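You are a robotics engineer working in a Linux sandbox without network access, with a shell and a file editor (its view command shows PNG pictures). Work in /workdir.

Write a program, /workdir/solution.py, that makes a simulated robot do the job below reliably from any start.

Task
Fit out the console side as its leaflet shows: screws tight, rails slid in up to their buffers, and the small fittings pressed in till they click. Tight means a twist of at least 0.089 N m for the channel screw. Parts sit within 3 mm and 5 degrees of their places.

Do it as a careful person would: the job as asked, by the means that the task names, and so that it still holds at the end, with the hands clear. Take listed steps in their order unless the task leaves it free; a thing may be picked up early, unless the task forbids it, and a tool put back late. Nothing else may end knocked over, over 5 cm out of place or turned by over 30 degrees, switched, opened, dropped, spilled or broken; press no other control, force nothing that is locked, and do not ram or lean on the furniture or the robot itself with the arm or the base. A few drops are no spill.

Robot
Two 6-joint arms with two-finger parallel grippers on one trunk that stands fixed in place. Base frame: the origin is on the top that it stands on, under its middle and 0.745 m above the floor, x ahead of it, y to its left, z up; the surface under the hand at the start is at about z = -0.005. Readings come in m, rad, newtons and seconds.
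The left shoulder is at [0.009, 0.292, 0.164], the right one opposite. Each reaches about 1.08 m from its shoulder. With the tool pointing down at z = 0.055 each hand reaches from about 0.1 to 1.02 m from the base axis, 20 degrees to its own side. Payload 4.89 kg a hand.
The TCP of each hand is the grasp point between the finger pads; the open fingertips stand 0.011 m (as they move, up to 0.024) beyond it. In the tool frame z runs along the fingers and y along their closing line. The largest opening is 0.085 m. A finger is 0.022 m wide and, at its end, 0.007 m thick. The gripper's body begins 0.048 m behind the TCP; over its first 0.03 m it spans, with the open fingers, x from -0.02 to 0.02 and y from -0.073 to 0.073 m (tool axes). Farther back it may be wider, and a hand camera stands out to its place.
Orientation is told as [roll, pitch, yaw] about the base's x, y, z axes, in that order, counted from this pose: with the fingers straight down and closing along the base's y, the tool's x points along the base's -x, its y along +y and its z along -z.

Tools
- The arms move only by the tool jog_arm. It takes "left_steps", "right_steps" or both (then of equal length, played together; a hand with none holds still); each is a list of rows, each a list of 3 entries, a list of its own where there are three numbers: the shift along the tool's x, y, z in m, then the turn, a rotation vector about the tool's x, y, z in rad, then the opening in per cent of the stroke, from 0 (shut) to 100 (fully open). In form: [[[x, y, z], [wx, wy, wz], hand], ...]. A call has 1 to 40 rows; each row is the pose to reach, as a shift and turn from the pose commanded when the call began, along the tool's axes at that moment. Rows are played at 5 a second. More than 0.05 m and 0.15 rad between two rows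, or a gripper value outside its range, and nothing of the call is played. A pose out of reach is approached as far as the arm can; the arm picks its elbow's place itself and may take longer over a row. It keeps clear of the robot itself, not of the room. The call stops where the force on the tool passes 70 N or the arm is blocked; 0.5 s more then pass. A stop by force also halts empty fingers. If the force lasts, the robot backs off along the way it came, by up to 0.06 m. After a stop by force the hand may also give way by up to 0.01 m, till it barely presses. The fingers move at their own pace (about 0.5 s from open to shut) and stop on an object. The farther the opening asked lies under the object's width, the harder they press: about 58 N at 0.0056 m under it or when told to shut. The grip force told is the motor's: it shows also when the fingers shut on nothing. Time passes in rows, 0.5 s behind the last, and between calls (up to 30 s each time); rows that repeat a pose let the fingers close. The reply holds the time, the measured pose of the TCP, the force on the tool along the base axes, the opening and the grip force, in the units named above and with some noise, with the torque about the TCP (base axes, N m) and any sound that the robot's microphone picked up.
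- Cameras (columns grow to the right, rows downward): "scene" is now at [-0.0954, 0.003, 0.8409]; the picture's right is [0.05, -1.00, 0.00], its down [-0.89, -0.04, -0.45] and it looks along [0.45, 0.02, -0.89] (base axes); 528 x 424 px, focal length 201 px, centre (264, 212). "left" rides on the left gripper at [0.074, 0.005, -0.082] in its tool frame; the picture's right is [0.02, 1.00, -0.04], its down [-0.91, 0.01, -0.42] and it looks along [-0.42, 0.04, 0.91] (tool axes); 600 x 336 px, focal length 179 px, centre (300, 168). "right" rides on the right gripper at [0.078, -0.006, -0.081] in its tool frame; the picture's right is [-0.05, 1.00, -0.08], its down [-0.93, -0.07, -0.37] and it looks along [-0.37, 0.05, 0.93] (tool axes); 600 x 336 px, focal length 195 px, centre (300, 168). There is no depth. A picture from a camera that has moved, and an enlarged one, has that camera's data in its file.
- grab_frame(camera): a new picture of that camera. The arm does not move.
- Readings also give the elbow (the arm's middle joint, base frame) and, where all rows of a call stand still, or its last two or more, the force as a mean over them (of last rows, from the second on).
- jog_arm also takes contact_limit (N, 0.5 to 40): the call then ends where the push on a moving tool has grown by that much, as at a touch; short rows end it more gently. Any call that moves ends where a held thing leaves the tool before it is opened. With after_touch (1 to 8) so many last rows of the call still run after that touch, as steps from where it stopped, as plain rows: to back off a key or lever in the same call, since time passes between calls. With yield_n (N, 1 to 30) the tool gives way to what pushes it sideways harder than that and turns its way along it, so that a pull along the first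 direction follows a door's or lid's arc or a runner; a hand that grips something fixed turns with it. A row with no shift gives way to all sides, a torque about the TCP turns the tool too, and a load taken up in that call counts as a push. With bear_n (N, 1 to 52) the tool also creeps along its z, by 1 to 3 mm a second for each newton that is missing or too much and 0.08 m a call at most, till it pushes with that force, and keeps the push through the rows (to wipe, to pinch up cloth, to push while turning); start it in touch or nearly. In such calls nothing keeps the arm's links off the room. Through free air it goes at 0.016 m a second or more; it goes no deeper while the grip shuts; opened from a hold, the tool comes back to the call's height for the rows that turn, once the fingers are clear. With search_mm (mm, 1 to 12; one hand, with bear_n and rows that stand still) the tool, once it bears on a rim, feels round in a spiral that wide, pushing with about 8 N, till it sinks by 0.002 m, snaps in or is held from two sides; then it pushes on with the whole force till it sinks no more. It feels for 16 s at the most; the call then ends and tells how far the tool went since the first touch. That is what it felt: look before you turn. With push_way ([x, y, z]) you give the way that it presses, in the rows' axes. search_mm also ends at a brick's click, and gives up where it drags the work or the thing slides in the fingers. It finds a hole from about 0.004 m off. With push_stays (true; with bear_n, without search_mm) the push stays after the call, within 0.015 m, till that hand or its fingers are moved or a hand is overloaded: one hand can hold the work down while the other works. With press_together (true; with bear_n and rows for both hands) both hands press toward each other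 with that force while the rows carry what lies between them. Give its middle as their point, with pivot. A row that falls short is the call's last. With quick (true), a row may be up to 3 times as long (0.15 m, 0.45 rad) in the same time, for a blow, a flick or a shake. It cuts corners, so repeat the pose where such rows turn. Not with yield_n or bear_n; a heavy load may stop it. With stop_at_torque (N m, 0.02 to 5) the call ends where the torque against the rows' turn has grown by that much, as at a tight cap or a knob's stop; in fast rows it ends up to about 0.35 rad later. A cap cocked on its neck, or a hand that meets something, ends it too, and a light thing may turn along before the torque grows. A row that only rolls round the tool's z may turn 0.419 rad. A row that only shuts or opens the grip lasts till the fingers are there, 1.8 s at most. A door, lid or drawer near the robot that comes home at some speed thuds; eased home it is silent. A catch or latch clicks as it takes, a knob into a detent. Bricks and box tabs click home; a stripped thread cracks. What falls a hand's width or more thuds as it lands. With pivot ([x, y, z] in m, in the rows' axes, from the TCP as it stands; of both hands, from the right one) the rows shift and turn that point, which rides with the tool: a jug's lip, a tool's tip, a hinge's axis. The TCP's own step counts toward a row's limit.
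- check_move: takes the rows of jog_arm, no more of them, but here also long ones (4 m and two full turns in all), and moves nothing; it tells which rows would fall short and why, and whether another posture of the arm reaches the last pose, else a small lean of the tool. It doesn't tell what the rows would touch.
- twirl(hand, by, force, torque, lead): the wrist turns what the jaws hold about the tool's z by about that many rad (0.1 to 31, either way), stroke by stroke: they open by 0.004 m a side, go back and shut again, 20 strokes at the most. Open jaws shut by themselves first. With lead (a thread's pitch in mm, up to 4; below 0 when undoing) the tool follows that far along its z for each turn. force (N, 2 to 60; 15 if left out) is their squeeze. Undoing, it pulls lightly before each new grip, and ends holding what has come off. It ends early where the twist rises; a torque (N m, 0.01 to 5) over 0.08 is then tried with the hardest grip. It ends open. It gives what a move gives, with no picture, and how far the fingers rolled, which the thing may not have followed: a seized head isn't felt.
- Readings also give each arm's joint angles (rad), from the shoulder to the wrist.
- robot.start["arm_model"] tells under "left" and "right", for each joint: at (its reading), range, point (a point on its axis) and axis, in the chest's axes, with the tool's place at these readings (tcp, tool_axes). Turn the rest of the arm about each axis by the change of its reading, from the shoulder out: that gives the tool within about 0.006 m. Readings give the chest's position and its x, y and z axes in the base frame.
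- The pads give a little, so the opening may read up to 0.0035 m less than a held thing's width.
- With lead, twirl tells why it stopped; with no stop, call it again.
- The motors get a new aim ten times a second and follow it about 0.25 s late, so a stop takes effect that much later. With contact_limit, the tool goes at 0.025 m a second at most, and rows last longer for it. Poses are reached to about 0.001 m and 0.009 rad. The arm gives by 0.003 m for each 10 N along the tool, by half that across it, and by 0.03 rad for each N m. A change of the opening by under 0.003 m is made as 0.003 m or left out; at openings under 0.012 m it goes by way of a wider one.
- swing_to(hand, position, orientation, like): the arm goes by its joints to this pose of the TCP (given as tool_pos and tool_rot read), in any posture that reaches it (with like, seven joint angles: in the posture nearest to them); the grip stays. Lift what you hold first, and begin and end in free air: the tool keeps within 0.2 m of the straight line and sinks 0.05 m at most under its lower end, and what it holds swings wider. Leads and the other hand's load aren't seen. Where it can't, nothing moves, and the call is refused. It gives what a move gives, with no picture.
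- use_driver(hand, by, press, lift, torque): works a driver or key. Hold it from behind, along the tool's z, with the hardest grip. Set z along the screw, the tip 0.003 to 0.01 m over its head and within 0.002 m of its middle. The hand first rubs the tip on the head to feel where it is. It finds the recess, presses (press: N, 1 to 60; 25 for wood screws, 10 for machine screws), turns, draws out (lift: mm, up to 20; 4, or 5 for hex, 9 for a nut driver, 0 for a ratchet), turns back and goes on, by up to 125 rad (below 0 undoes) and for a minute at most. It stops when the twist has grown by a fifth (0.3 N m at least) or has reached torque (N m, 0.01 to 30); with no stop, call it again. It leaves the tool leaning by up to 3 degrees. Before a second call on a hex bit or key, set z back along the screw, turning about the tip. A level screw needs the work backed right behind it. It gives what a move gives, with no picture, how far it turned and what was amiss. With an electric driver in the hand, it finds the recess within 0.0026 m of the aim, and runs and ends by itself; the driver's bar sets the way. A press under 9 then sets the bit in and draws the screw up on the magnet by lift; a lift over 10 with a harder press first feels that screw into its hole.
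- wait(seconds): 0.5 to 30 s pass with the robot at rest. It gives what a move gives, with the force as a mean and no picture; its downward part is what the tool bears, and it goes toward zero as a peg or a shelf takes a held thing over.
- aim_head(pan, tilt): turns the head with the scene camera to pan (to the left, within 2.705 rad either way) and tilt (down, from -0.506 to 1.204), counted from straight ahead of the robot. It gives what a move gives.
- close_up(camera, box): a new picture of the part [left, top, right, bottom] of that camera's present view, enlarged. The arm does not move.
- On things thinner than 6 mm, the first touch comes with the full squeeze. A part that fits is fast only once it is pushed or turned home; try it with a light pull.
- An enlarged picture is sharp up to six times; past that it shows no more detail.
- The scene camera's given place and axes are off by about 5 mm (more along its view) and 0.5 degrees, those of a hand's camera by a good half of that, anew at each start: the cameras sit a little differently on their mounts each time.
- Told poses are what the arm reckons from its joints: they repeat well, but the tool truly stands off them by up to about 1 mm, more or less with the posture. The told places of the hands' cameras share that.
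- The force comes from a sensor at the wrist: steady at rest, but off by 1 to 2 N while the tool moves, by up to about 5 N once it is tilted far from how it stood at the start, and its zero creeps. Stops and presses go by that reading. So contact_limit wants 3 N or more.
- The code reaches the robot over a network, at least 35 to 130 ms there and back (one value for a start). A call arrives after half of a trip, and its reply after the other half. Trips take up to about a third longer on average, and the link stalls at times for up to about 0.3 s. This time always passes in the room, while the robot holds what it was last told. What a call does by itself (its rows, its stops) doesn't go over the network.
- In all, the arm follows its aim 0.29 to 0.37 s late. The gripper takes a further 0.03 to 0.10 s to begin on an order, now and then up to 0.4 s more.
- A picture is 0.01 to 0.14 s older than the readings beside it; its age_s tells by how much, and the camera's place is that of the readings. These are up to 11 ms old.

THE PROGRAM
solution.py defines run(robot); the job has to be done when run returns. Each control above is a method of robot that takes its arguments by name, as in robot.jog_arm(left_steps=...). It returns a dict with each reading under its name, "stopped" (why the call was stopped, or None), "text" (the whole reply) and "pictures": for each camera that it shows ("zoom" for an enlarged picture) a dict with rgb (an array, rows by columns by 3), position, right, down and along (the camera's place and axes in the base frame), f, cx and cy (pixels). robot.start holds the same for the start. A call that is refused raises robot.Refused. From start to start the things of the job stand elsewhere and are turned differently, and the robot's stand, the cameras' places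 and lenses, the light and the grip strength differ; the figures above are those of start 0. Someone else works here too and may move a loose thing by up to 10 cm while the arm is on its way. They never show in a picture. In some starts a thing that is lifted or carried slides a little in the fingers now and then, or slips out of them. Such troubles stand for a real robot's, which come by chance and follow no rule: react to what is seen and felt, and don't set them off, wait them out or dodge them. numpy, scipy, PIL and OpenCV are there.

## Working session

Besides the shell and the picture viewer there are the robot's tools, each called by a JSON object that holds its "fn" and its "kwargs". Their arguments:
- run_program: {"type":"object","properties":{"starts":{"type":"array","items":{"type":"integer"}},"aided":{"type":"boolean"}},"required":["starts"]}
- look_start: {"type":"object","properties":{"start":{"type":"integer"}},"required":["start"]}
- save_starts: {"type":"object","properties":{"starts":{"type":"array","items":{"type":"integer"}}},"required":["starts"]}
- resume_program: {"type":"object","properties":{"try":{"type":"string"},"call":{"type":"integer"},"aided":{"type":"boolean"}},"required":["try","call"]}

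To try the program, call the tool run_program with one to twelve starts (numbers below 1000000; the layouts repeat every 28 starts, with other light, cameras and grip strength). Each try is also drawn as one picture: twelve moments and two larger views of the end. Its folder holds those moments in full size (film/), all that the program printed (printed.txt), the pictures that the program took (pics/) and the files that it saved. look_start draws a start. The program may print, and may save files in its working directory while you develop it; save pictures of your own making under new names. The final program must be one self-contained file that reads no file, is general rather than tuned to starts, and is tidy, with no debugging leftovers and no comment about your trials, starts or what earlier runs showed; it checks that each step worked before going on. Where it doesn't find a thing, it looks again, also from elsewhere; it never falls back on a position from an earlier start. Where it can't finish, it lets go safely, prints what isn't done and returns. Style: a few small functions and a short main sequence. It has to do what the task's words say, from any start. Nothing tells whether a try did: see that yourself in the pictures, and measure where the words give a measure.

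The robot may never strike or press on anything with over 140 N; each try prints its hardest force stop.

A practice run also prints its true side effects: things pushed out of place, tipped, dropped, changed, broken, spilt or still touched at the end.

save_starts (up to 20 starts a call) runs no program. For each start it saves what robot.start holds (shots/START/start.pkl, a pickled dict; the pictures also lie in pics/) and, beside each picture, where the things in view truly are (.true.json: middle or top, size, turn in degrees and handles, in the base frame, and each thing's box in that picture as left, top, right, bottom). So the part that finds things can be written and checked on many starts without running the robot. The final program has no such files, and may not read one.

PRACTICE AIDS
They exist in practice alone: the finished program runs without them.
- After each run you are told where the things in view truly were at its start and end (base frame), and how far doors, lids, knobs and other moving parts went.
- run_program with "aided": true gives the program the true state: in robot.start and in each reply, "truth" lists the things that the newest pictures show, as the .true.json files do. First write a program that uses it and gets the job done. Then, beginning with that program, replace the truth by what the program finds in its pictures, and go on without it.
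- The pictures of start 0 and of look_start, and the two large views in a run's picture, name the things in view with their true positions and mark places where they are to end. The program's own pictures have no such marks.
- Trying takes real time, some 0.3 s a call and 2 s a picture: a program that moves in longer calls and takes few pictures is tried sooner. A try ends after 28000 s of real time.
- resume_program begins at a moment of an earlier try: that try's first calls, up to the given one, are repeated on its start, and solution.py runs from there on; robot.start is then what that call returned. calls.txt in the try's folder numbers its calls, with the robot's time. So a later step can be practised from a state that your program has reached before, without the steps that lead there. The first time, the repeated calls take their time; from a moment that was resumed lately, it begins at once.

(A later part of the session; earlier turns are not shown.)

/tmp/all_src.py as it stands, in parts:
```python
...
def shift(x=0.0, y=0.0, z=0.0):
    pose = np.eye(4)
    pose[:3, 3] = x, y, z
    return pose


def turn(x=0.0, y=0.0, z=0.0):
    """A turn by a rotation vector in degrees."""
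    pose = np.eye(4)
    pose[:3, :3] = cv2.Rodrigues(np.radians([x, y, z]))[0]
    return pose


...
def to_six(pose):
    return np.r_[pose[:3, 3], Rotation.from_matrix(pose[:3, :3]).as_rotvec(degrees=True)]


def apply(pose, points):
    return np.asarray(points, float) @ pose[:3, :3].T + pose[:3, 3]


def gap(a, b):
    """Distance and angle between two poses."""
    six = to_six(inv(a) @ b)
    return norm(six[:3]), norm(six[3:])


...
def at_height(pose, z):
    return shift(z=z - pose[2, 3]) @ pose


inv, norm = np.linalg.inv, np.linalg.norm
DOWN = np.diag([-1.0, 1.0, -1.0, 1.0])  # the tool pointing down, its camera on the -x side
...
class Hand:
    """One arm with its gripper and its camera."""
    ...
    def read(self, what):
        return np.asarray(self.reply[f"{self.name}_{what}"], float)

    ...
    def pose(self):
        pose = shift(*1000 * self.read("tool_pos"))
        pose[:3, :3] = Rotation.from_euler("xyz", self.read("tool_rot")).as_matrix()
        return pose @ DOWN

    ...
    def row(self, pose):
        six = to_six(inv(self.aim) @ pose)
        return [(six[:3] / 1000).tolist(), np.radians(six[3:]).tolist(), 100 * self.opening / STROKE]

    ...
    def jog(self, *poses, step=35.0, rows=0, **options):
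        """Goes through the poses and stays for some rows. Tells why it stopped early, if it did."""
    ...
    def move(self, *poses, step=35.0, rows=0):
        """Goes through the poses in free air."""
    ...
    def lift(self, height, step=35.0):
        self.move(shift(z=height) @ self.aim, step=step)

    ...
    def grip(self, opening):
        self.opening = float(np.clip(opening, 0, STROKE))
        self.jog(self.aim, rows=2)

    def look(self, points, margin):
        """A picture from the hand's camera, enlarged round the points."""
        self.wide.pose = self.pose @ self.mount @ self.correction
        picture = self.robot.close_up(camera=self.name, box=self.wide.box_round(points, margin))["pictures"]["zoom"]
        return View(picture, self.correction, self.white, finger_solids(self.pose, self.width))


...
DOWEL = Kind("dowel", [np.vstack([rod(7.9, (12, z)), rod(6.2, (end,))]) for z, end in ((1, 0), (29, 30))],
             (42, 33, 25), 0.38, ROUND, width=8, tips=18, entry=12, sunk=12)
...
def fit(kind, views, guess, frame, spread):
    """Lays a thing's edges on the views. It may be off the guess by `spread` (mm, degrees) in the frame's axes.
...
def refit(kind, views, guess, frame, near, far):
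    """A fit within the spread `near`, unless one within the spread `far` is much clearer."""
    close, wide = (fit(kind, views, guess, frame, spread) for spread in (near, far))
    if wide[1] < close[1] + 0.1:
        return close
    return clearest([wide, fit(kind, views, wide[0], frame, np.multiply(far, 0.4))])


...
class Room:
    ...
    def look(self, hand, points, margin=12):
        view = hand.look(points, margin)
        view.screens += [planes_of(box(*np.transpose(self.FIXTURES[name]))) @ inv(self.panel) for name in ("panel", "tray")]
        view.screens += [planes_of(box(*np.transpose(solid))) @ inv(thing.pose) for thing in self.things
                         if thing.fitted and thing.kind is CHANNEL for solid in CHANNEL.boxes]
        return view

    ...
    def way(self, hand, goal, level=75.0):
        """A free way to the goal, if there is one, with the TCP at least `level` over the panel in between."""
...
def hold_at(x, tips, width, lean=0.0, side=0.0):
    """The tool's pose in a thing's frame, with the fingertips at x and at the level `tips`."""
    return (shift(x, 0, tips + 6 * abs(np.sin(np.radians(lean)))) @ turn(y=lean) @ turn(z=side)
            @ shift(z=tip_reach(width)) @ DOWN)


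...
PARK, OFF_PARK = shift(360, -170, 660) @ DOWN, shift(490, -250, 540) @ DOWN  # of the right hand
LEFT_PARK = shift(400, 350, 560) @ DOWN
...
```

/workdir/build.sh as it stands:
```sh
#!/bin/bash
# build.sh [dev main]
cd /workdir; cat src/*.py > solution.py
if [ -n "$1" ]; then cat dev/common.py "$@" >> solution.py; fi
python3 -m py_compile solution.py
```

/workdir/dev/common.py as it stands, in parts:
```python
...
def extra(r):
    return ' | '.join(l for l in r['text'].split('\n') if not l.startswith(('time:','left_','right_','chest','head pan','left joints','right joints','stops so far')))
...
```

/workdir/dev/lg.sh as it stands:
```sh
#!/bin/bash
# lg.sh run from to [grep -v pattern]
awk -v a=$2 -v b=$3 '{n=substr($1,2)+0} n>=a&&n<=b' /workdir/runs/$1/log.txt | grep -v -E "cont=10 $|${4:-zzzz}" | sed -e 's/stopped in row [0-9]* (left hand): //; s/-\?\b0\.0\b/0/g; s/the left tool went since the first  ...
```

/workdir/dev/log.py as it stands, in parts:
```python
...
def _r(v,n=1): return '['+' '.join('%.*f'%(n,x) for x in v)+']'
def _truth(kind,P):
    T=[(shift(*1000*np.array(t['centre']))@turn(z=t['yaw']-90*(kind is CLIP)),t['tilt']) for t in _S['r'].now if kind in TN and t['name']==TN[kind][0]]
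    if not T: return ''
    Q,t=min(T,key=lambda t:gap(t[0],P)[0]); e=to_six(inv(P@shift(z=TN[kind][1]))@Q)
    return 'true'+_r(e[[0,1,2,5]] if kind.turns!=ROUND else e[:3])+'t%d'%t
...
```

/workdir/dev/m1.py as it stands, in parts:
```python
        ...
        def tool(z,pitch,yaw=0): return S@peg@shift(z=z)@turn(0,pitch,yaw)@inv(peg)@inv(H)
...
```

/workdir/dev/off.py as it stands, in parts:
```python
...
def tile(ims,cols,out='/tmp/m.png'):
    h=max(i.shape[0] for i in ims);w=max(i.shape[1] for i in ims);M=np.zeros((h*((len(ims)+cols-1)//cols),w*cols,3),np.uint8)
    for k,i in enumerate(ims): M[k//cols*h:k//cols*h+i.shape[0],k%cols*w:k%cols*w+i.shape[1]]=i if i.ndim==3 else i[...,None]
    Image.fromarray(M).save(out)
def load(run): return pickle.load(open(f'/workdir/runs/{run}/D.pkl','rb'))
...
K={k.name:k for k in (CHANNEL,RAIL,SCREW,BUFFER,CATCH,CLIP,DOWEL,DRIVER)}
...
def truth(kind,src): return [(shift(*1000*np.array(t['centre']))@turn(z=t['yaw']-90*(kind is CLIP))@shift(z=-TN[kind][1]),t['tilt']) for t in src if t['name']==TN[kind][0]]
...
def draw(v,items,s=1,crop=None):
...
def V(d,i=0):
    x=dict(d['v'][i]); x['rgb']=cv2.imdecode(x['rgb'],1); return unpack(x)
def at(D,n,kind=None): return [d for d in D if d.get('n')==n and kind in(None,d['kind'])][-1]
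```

```bash
cd /workdir && cat > dev/t3.py <<'E'
def trial(robot):
    import re
    L,R=Hand(robot,'left'),Hand(robot,'right')
    L.move(at_height(L.aim,360),at_height(LEFT_PARK,400),LEFT_PARK); R.move(at_height(OFF_PARK,330),OFF_PARK,PARK)
    L.opening=18; L.move(shift(380,150,330)@DOWN,shift(340,-100,200)@DOWN)
    for a,z,spin in ((18,0,0),(18,25,0),(18,70,0),(18,-10,0),(0,0,0),(45,0,0),(18,0,90)):
        o=[]
        for lean in (0,20,30,45,55,65):
            lo,hi,why=40,200,''
            while hi-lo>1.3:
                r=(lo+hi)/2; tool=shift(60,-420,z)@turn(z=a)@shift(r)@hold_at(0,18,8,lean,spin)
                t=robot.check_move(left_steps=[L.row(p) for p in (shift(340,-100,160)@shift(*-tool[:3,3])@tool,shift(100,30,50)@tool,tool)])['text']
                if 'every row is in reach' in t: hi=r
                else: lo,why=r,'A' if 'other arm' in t else 'B' if 'body' in t else '?'
            o.append('%d:%.0f%s'%(lean,hi,why))
        print(a,z,spin,*o)
E
./build.sh dev/log.py dev/t3.py; W=170 dev/lg.sh 034_start5 516 547 'height'; python3 - <<'E'
exec(open('/workdir/dev/off.py').read())
o=[]
for s in range(20):
    T=json.load(open(glob.glob(f'/workdir/shots/{s}/pics/*scene*.true.json')[0])); T=T['things'] if isinstance(T,dict) else T
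    c=sorted([t for t in T if t['name']=='release catch'],key=lambda t:-t['centre'][1])[0]; yaw=c['yaw'] if c['yaw']<0 else c['yaw']-180
    PN=shift(*1000*np.array(c['centre']))@turn(z=yaw)@shift(-270,-20.3,21); o.append(round(norm(apply(PN,(415,-115,0))[:2]-(60,-420))))
print('far dowel radius',o)
E
```

```text
#516 PLAN dowel at [295 -116 -38 0 0 15] hold [0 0 42 0 0 0] seat [110 107 30]
#519 spot dowel 0.99 [0.3 0.5 0 0 0 0] true[0 0.5 -0.4]t0
#521 spot dowel 1.07 [-0.1 0.1 0 0 0 0] true[0.1 0.4 -0.4]t0
#528 check_load dowel 0.55 [0 -0.5 6.2 0 0 0] true[0 0.8 -6.2]t0
#530 jog l [109.9 106.9 1.3] F [-0 0 -2] w7.7 cont=5 touch
#531 jog l [107.5 104.8 -1.3] F [-1 -1 -2] w7.7 bear=10 sear=3 went: [-0.0021, 0.0032, -0.0017] | it sank and bears again, or is held from two sides
#532 jog l [107.5 104.8 -1.4] F [0 -1 12] w7.7 bear=10 
#533 jog l [107.6 104.8 -1.4] F [-2 1 20] w7.7 bear=20 
#540 jog l [110.9 107.7 46.6] F [-0 -1 0] w0.0 cont=6 touch
#541 jog l [110.7 107.4 46.2] F [1 -1 10] w0.0 bear=10 
#542 jog l [110.6 107.3 46.0] F [-1 -2 21] w0.0 bear=20 
#543 jog l [112.0 108.3 43.1] F [3 -6 25] w0.0 bear=30 
#544 jog l [111.9 107.8 40.9] F [3 -6 38] w0.0 bear=40 heard: snap
#546 PART dowel
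far dowel radius [149, 146, 152, 171, 158, 94, 129, 278, 229, 104, 114, 148, 195, 141, 215, 236, 223, 148, 174, 129]
```

{"fn": "run_program", "kwargs": {"starts": [5], "aided": true}}

```text
start 5: the program ran to its end; ended at 42 s after 297 calls; force stops 0; side effects: none; picture: runs/036_start5/film.png
truly, at the start (base frame, m): runner channel middle [0.234, 0.343, 0.009], turned -95.0 degrees; runner rail middle [0.427, 0.362, 0.018], turned -87.0 degrees; runner channel middle [0.344, 0.316, 0.009], turned -95.0 degrees; runner rail middle [0.492, 0.3, 0.018], turned -96.0 degrees; runner buffer middle [0.266, -0.221, 0.023], turned -87.0 degrees; release catch middle [0.304, -0.266, 0.017], turned -98.0 degrees; panel clip middle [0.252, -0.32, 0.017], turned -8.0 degrees; runner buffer middle [0.257, -0.273, 0.023], turned -88.0 degrees; release catch middle [0.291, -0.356, 0.017], turned -98.0 degrees; panel clip middle [0.243, -0.384, 0.017], turned -8.0 degrees; cross screwdriver middle [0.448, -0.322, 0.097], turned -109.0 degrees; electric cross screwdriver middle [0.42, -0.401, 0.155], turned -109.0 degrees; console side leaflet middle [0.608, 0.065, 0.129], turned -94.0 degrees; way bar (green end pushed in: it drives in; red: o middle [0.415, -0.4, 0.105], slid to 0.005 (shut -0.005, open 0.005); console side middle [0.323, 0.004, 0.029], turned -98.0 degrees; tool block middle [0.435, -0.361, 0.031], turned -109.0 degrees
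truly, at the end (base frame, m): runner channel middle [0.234, 0.343, 0.009], turned -95.0 degrees; runner rail middle [0.427, 0.362, 0.018], turned -87.0 degrees; runner channel middle [0.344, 0.316, 0.009], turned -95.0 degrees; runner rail middle [0.492, 0.3, 0.018], turned -96.0 degrees; runner buffer middle [0.266, -0.221, 0.023], turned -87.0 degrees; release catch middle [0.304, -0.266, 0.017], turned -98.0 degrees; panel clip middle [0.252, -0.32, 0.017], turned -8.0 degrees; runner buffer middle [0.257, -0.273, 0.023], turned -88.0 degrees; release catch middle [0.291, -0.356, 0.017], turned -98.0 degrees; panel clip middle [0.243, -0.384, 0.017], turned -8.0 degrees; console side middle [0.323, 0.004, 0.029], turned -98.0 degrees; cross screwdriver middle [0.448, -0.322, 0.097], turned -109.0 degrees; electric cross screwdriver middle [0.42, -0.401, 0.155], turned -109.0 degrees; way bar (green end pushed in: it drives in; red: o middle [0.415, -0.4, 0.105], slid to 0.005 (shut -0.005, open 0.005); tool block middle [0.435, -0.361, 0.031], turned -109.0 degrees; console side leaflet middle [0.608, 0.065, 0.129], turned -94.0 degrees
truly, parts that move: way bar (green end pushed in: it drives in; red: o slides from -5 (shut) to 5 (open) mm: 5 at the start, 5 to 5 on the way, 5 at the end; electric cross screwdriver shaft turns from 0 (shut) to 360 (open) degrees: 0.1 at the start, 0.1 to 0.1 on the way, 0.1 at the end
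18 0 0 0:179A 20:126A 30:102A 45:101B 55:101B 65:100B
18 25 0 0:176A 20:124A 30:105B 45:102B 55:101B 65:100B
18 70 0 0:166A 20:112A 30:85A 45:74A 55:74A 65:72A
18 -10 0 0:178A 20:128A 30:104A 45:90B 55:88B 65:82B
0 0 0 0:178A 20:125A 30:108B 45:200? 55:200? 65:200?
45 0 0 0:181A 20:135A 30:108A 45:108B 55:108B 65:106B
18 0 90 0:169? 20:110B 30:108B 45:105B 55:102B 65:100B
calls 297 cpu 1 real 44
```

```bash
cd /workdir && cat > dev/t3.py <<'E'
def trial(robot):
    L,R=Hand(robot,'left'),Hand(robot,'right')
    L.move(at_height(L.aim,360),at_height(LEFT_PARK,400),LEFT_PARK); R.move(at_height(OFF_PARK,330),OFF_PARK,PARK)
    L.opening=18; L.move(shift(380,150,330)@DOWN,shift(340,-100,200)@DOWN)
    P=shift(149.9,-391.3,0.2)@turn(z=18); tool=P@hold_at(1,20,8,45,0); way=(shift(340,-100,160)@shift(*-tool[:3,3])@tool,tool@shift(z=-70),tool)
    def chk(*w): return robot.check_move(left_steps=[L.row(p) for p in w])['text'].replace('left hand would fall short: ','')[:90]
    for o in (18,40,54): L.opening=o; print('row opening',o,chk(*way))
    for o in (30,40,50): L.grip(o); print('real opening',o,chk(*way))
    def st(tag,goal): print(tag,_r(L.pose[:3,3]-goal[:3,3]),'w%.1f'%L.width,L.read('contact_force'),extra(L.reply)[:200])
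    L.move(*way[:2]); L.jog(tool,step=5,contact_limit=8); st('at',tool)
    L.grip(12); st('12',tool); L.grip(0); st('shut',tool)
    print(chk(shift(z=22)@tool),chk(shift(z=70)@tool),chk(shift(1.5,.5,14)@tool,shift(30,10,30)@tool),sep='\n')
    L.jog(shift(z=22)@tool,step=5,contact_limit=10); st('lift',shift(z=22)@tool)
    L.look(apply(P,DOWEL.corners),30); print(_truth(DOWEL,P))
E
./build.sh dev/log.py dev/t3.py; python3 - <<'E'
exec(open('/workdir/dev/off.py').read())
D=load('034_start5'); ims=[]
for n in (528,221,222,228):
    d=at(D,n); ims.append(draw(V(d),[(K[d['kind']],d['P'])],1,(300,336)))
d=at(D,528)
for s in d['spread']: print(fit(DOWEL,[V(d)],d['guess'],d['frame'],s)[1])
tile(ims,4)
E
```

```text
0.3305511248624891
0.5149641065439714
```

{"fn": "run_program", "kwargs": {"starts": [5], "aided": true}}

```text
start 5: the program ran to its end; ended at 30 s after 21 calls; force stops 0; side effects: none; picture: runs/037_start5/film.png
truly, at the start (base frame, m): runner channel middle [0.234, 0.343, 0.009], turned -95.0 degrees; runner rail middle [0.427, 0.362, 0.018], turned -87.0 degrees; runner channel middle [0.344, 0.316, 0.009], turned -95.0 degrees; runner rail middle [0.492, 0.3, 0.018], turned -96.0 degrees; runner buffer middle [0.266, -0.221, 0.023], turned -87.0 degrees; release catch middle [0.304, -0.266, 0.017], turned -98.0 degrees; panel clip middle [0.252, -0.32, 0.017], turned -8.0 degrees; runner buffer middle [0.257, -0.273, 0.023], turned -88.0 degrees; release catch middle [0.291, -0.356, 0.017], turned -98.0 degrees; panel clip middle [0.243, -0.384, 0.017], turned -8.0 degrees; cross screwdriver middle [0.448, -0.322, 0.097], turned -109.0 degrees; electric cross screwdriver middle [0.42, -0.401, 0.155], turned -109.0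 degrees; console side leaflet middle [0.608, 0.065, 0.129], turned -94.0 degrees; way bar (green end pushed in: it drives in; red: o middle [0.415, -0.4, 0.105], slid to 0.005 (shut -0.005, open 0.005); console side middle [0.323, 0.004, 0.029], turned -98.0 degrees; tool block middle [0.435, -0.361, 0.031], turned -109.0 degrees
truly, at the end (base frame, m): runner channel middle [0.234, 0.343, 0.009], turned -95.0 degrees; runner rail middle [0.427, 0.362, 0.018], turned -87.0 degrees; runner channel middle [0.344, 0.316, 0.009], turned -95.0 degrees; runner rail middle [0.492, 0.3, 0.018], turned -96.0 degrees; runner buffer middle [0.266, -0.221, 0.023], turned -87.0 degrees; release catch middle [0.304, -0.266, 0.017], turned -98.0 degrees; panel clip middle [0.252, -0.32, 0.017], turned -8.0 degrees; runner buffer middle [0.257, -0.273, 0.023], turned -88.0 degrees; release catch middle [0.291, -0.356, 0.017], turned -98.0 degrees; panel clip middle [0.243, -0.384, 0.017], turned -8.0 degrees; fluted dowel middle [0.156, -0.351, 0.015], turned -98.0 degrees; fluted dowel middle [0.15, -0.391, 0.015], turned -98.0 degrees; way bar (green end pushed in: it drives in; red: o middle [0.415, -0.4, 0.105], slid to 0.005 (shut -0.005, open 0.005); electric cross screwdriver shaft middle [0.421, -0.401, 0.051], turned to 0.1 degrees (shut 0.0, open 360.0); electric cross screwdriver middle [0.42, -0.401, 0.155], turned -109.0 degrees; tool block middle [0.435, -0.361, 0.031], turned -109.0 degrees
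truly, parts that move: way bar (green end pushed in: it drives in; red: o slides from -5 (shut) to 5 (open) mm: 5 at the start, 5 to 5 on the way, 5 at the end; electric cross screwdriver shaft turns from 0 (shut) to 360 (open) degrees: 0.1 at the start, 0.1 to 0.1 on the way, 0.1 at the end
row opening 18 row 3 (row 3: the arm would meet the robot's body; short by 0.013 m and 0.0 rad; no clear 
row opening 40 row 3 (row 3: the arm would meet the robot's body; short by 0.013 m and 0.0 rad; no clear 
row opening 54 row 3 (row 3: the arm would meet the robot's body; short by 0.013 m and 0.0 rad; no clear 
real opening 30 row 3 (row 3: the arm would meet the robot's body; short by 0.015 m and 0.0 rad; no clear 
real opening 40 row 3 (row 3: the arm would meet the robot's body; short by 0.013 m and 0.0 rad; no clear 
real opening 50 row 3 (row 3: the arm would meet the robot's body; short by 0.012 m and 0.0 rad; no clear 
at [7.0 2.8 7.7] w49.9 [-0.2  0.1  1.1] left hand out of reach, approached as far as the arm can: row 13 (row 13: the arm would meet the robot's body; short by 0.006 m and 0.0 rad)
12 [7.1 2.8 7.7] w12.1 [-0.3  0.   1.3] 
shut [7.1 2.8 7.7] w0.0 [-0.7  0.2  1.5] 
every row is in reach
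every row is in reach
every row is in reach
lift [7.0 3.0 8.3] w0.0 [-0.6  0.2  0.8] 
true[0.2 0.3 -0.2]t0
calls 21 cpu 0 real 17
```

View /tmp/m.png

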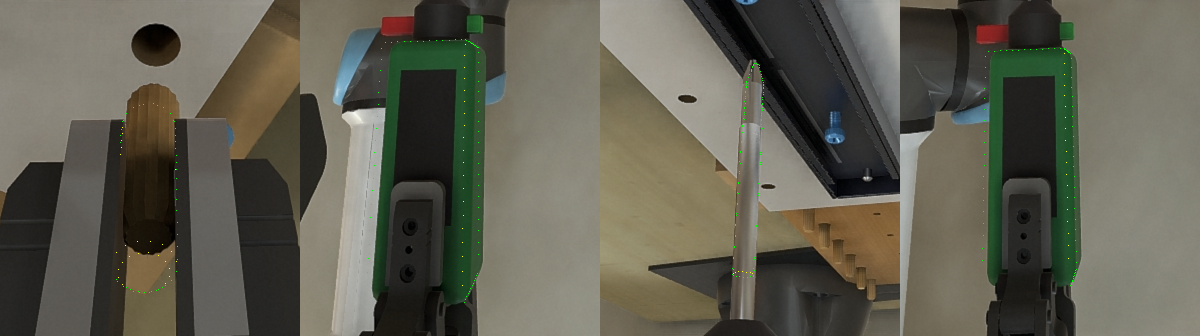

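```bash
cd /workdir && cat > dev/t3.py <<'E'
def trial(robot):
    L,R=Hand(robot,'left'),Hand(robot,'right')
    L.move(at_height(L.aim,360),at_height(LEFT_PARK,400),LEFT_PARK); R.move(at_height(OFF_PARK,330),OFF_PARK,PARK)
    L.opening=18; L.move(shift(380,150,330)@DOWN,shift(340,-100,200)@DOWN)
    def chk(*w): return robot.check_move(left_steps=[L.row(p) for p in w])['text'].replace('left hand would fall short: ','')[:70]
    def st(tag,goal): print(tag,_r(L.pose[:3,3]-goal[:3,3]),'w%.1f'%L.width,L.read('contact_force'),extra(L.reply)[:200])
    hub=lambda t:shift(340,-100,160)@shift(*-t[:3,3])@t
    tool=shift(155.5,-351.6,.2)@turn(z=30)@hold_at(0,18,8,35,0); L.move(hub(tool),tool@shift(z=-60)); L.jog(tool,step=5); L.grip(0); L.lift(25,5); L.move(shift(70,20)@L.aim); L.grip(18)
    P=shift(149.9,-391.3,0.2)@turn(z=18)
    for o in (60,72,85):
        L.grip(o); print(o,[''.join('+' if 'every' in chk(hub(t),t@shift(z=-70),t) else '.' for t in [P@turn(z=a)@hold_at(x,tips,8,lean,0) for a in (-12,-6,0,6,12)]) for x,tips,lean in((0,18,38),(0,18,45),(0,18,55),(4,18,38),(4,18,45),(4,21,45))])
    tool=P@hold_at(1,18,8,45,0)
    L.move(hub(tool),tool@shift(z=-70)); L.jog(tool,step=5,contact_limit=8); st('at',tool)
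    L.grip(12); st('12',tool); L.grip(0); st('shut',tool)
    print(chk(shift(z=22)@tool),chk(shift(z=70)@tool),chk(shift(1.5,.5,14)@tool,shift(30,10,30)@tool),sep='\n')
    L.jog(shift(z=22)@tool,step=5,contact_limit=10); st('lift',shift(z=22)@tool)
    L.look(apply(P,DOWEL.corners),30); print(_truth(DOWEL,P))
    print(chk(shift(z=70)@tool),chk(shift(30,10,40)@tool))
E
./build.sh dev/log.py dev/t3.py
```

```text
(no output)
```

{"fn": "run_program", "kwargs": {"starts": [5], "aided": true}}

```text
start 5: the program ran to its end; ended at 51 s after 113 calls; force stops 0; side effects: sp dowel5 is still touched; picture: runs/038_start5/film.png
truly, at the start (base frame, m): runner channel middle [0.234, 0.343, 0.009], turned -95.0 degrees; runner rail middle [0.427, 0.362, 0.018], turned -87.0 degrees; runner channel middle [0.344, 0.316, 0.009], turned -95.0 degrees; runner rail middle [0.492, 0.3, 0.018], turned -96.0 degrees; runner buffer middle [0.266, -0.221, 0.023], turned -87.0 degrees; release catch middle [0.304, -0.266, 0.017], turned -98.0 degrees; panel clip middle [0.252, -0.32, 0.017], turned -8.0 degrees; runner buffer middle [0.257, -0.273, 0.023], turned -88.0 degrees; release catch middle [0.291, -0.356, 0.017], turned -98.0 degrees; panel clip middle [0.243, -0.384, 0.017], turned -8.0 degrees; cross screwdriver middle [0.448, -0.322, 0.097], turned -109.0 degrees; electric cross screwdriver middle [0.42, -0.401, 0.155], turned -109.0 degrees; console side leaflet middle [0.608, 0.065, 0.129], turned -94.0 degrees; way bar (green end pushed in: it drives in; red: o middle [0.415, -0.4, 0.105], slid to 0.005 (shut -0.005, open 0.005); console side middle [0.323, 0.004, 0.029], turned -98.0 degrees; tool block middle [0.435, -0.361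, 0.031], turned -109.0 degrees
truly, at the end (base frame, m): runner channel middle [0.234, 0.343, 0.009], turned -95.0 degrees; runner rail middle [0.427, 0.362, 0.018], turned -87.0 degrees; runner channel middle [0.344, 0.316, 0.009], turned -95.0 degrees; runner rail middle [0.492, 0.3, 0.018], turned -96.0 degrees; runner buffer middle [0.266, -0.221, 0.023], turned -87.0 degrees; release catch middle [0.304, -0.266, 0.017], turned -98.0 degrees; panel clip middle [0.252, -0.32, 0.017], turned -8.0 degrees; runner buffer middle [0.257, -0.273, 0.023], turned -88.0 degrees; release catch middle [0.291, -0.356, 0.017], turned -98.0 degrees; panel clip middle [0.243, -0.384, 0.017], turned -8.0 degrees; fluted dowel middle [0.15, -0.391, 0.016], turned -98.0 degrees; electric cross screwdriver shaft middle [0.421, -0.401, 0.051], turned to 0.1 degrees (shut 0.0, open 360.0); way bar (green end pushed in: it drives in; red: o middle [0.415, -0.4, 0.105], slid to 0.005 (shut -0.005, open 0.005); tool block middle [0.435, -0.361, 0.031], turned -109.0 degrees; electric cross screwdriver middle [0.42, -0.401, 0.155], turned -109.0 degrees; cross screwdriver middle [0.448, -0.322, 0.097], turned -109.0 degrees
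truly, parts that move: way bar (green end pushed in: it drives in; red: o slides from -5 (shut) to 5 (open) mm: 5 at the start, 5 to 5 on the way, 5 at the end; electric cross screwdriver shaft turns from 0 (shut) to 360 (open) degrees: 0.1 at the start, 0.1 to 0.1 on the way, 0.1 at the end
60 ['.....', '.....', '.....', '.....', '.....', '.....']
72 ['.....', '.....', '..+..', '..+..', '..++.', '..++.']
85 ['..+..', '..++.', '.+++.', '.+++.', '.++++', '.++++']
at [0.5 0.4 0.0] w84.9 [-0.4  0.1  1.3] 
12 [0.4 0.4 0.0] w12.4 [-0.2 -0.2  1.2] 
shut [0.4 0.4 0.0] w8.1 [-0.2  0.   1.6] 
row 1 (row 1: the arm would meet the robot's body; short by 0.022 m an
row 1 (row 1: the arm would meet the robot's body; short by 0.07 m and
row 1 (row 1: the arm would meet the robot's body; short by 0.013 m an
lift [0.4 0.6 -20.9] w8.1 [-0.4  0.   1.3] left hand out of reach, approached as far as the arm can: row 1 (row 1: the arm would meet the robot's body; short by 0.004 m and 0.0 rad)
true[0.2 0.3 0.8]t1
row 1 (row 1: the arm would meet the robot's body; short by 0.048 m an every row is in reach
calls 113 cpu 1 real 35
```

```bash
cd /workdir
python3 - <<'E'
exec(open('/workdir/dev/off.py').read())
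R=[d for r in ('029_start0','029_start3','034_start5','027_start1') for d in load(r) if d.get('kind')=='dowel' and d['tag'] in('spot','check_load') and d['n']<2400]
pickle.dump(R,open('/tmp/dowels.pkl','wb'))
for tint,sl in (((42,33,25),6),((45,33,22),10),((45,33,22),100)):
    def likeness(kind,rgb):
        t=100*(rgb+1)/(rgb+1).sum(-1,keepdims=True); return 1/(1+(((t-np.float32(tint))**2).sum(-1)/np.float32(sl**2))**3)
    o={}
    for d in R:
        if d['tag']=='spot':
            P,q=refit(DOWEL,[V(d)],d['guess'],d['frame'],(3,3,0,0,0,0),(8,8,0,0,0,0)); e=min([gap(Q,P)[0] for Q,t in truth(DOWEL,d['T'])]+[99]); g=min([gap(Q,d['guess'])[0] for Q,t in truth(DOWEL,d['T'])]+[99])
            o.setdefault('true' if e<2 else 'missed' if g<9 else 'false',[]).append(q)
        else:
            for dz in (0,4):
                P,q=refit(DOWEL,[V(d)],d['guess']@shift(z=dz),d['frame'],(0,.3,.4,0,0,0),(0,.3,5,0,0,0)); o.setdefault('dz%d'%dz,[]).append(to_six(inv(d['guess'])@P)[2]); o.setdefault('q',[]).append(q)
    print(tint,sl,{k:(len(v),np.percentile(v,[0,10,50,90,100]).round(2).tolist()) for k,v in o.items()})
E
```

```text
(42, 33, 25) 6 {'false': (67, [0.04, 0.09, 0.29, 0.43, 1.08]), 'true': (36, [0.77, 0.9, 1.01, 1.23, 1.6]), 'dz0': (19, [-0.99, -0.66, -0.18, 0.52, 6.25]), 'q': (38, [0.52, 0.92, 1.32, 1.52, 1.73]), 'dz4': (19, [-1.25, -0.73, -0.09, 0.52, 6.25]), 'missed': (5, [0.81, 0.81, 0.95, 1.25, 1.29])}
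(45, 33, 22) 10 {'false': (67, [0.13, 0.19, 0.49, 0.62, 1.02]), 'true': (36, [0.66, 0.73, 0.86, 1.02, 1.53]), 'dz0': (19, [-0.99, -0.7, -0.2, 0.32, 0.53]), 'q': (38, [1.01, 1.12, 1.28, 1.54, 1.94]), 'dz4': (19, [-1.26, -0.75, -0.22, 0.4, 0.57]), 'missed': (5, [0.78, 0.79, 0.92, 1.21, 1.24])}
(45, 33, 22) 100 {'false': (67, [0.14, 0.19, 0.54, 0.65, 0.7]), 'true': (36, [0.63, 0.7, 0.8, 0.88, 0.9]), 'dz0': (19, [-0.62, -0.5, -0.05, 0.28, 0.51]), 'q': (38, [0.31, 0.61, 0.68, 0.82, 1.05]), 'dz4': (19, [-5.79, -0.93, -0.08, 0.59, 3.72]), 'missed': (5, [0.4, 0.42, 0.46, 0.69, 0.71])}
```

```bash
cd /workdir && ls && wc -l src/*.py
```

```text
__pycache__
build.sh
dev
mont.py
pics
runs
shots
solution.py
src
start0
  231 src/a_base.py
  120 src/b_panel.py
  100 src/c_parts.py
  201 src/d_sight.py
  119 src/f_room.py
  169 src/g_fetch.py
  181 src/h_fit.py
   50 src/i_driver.py
   70 src/j_main.py
 1241 total
```

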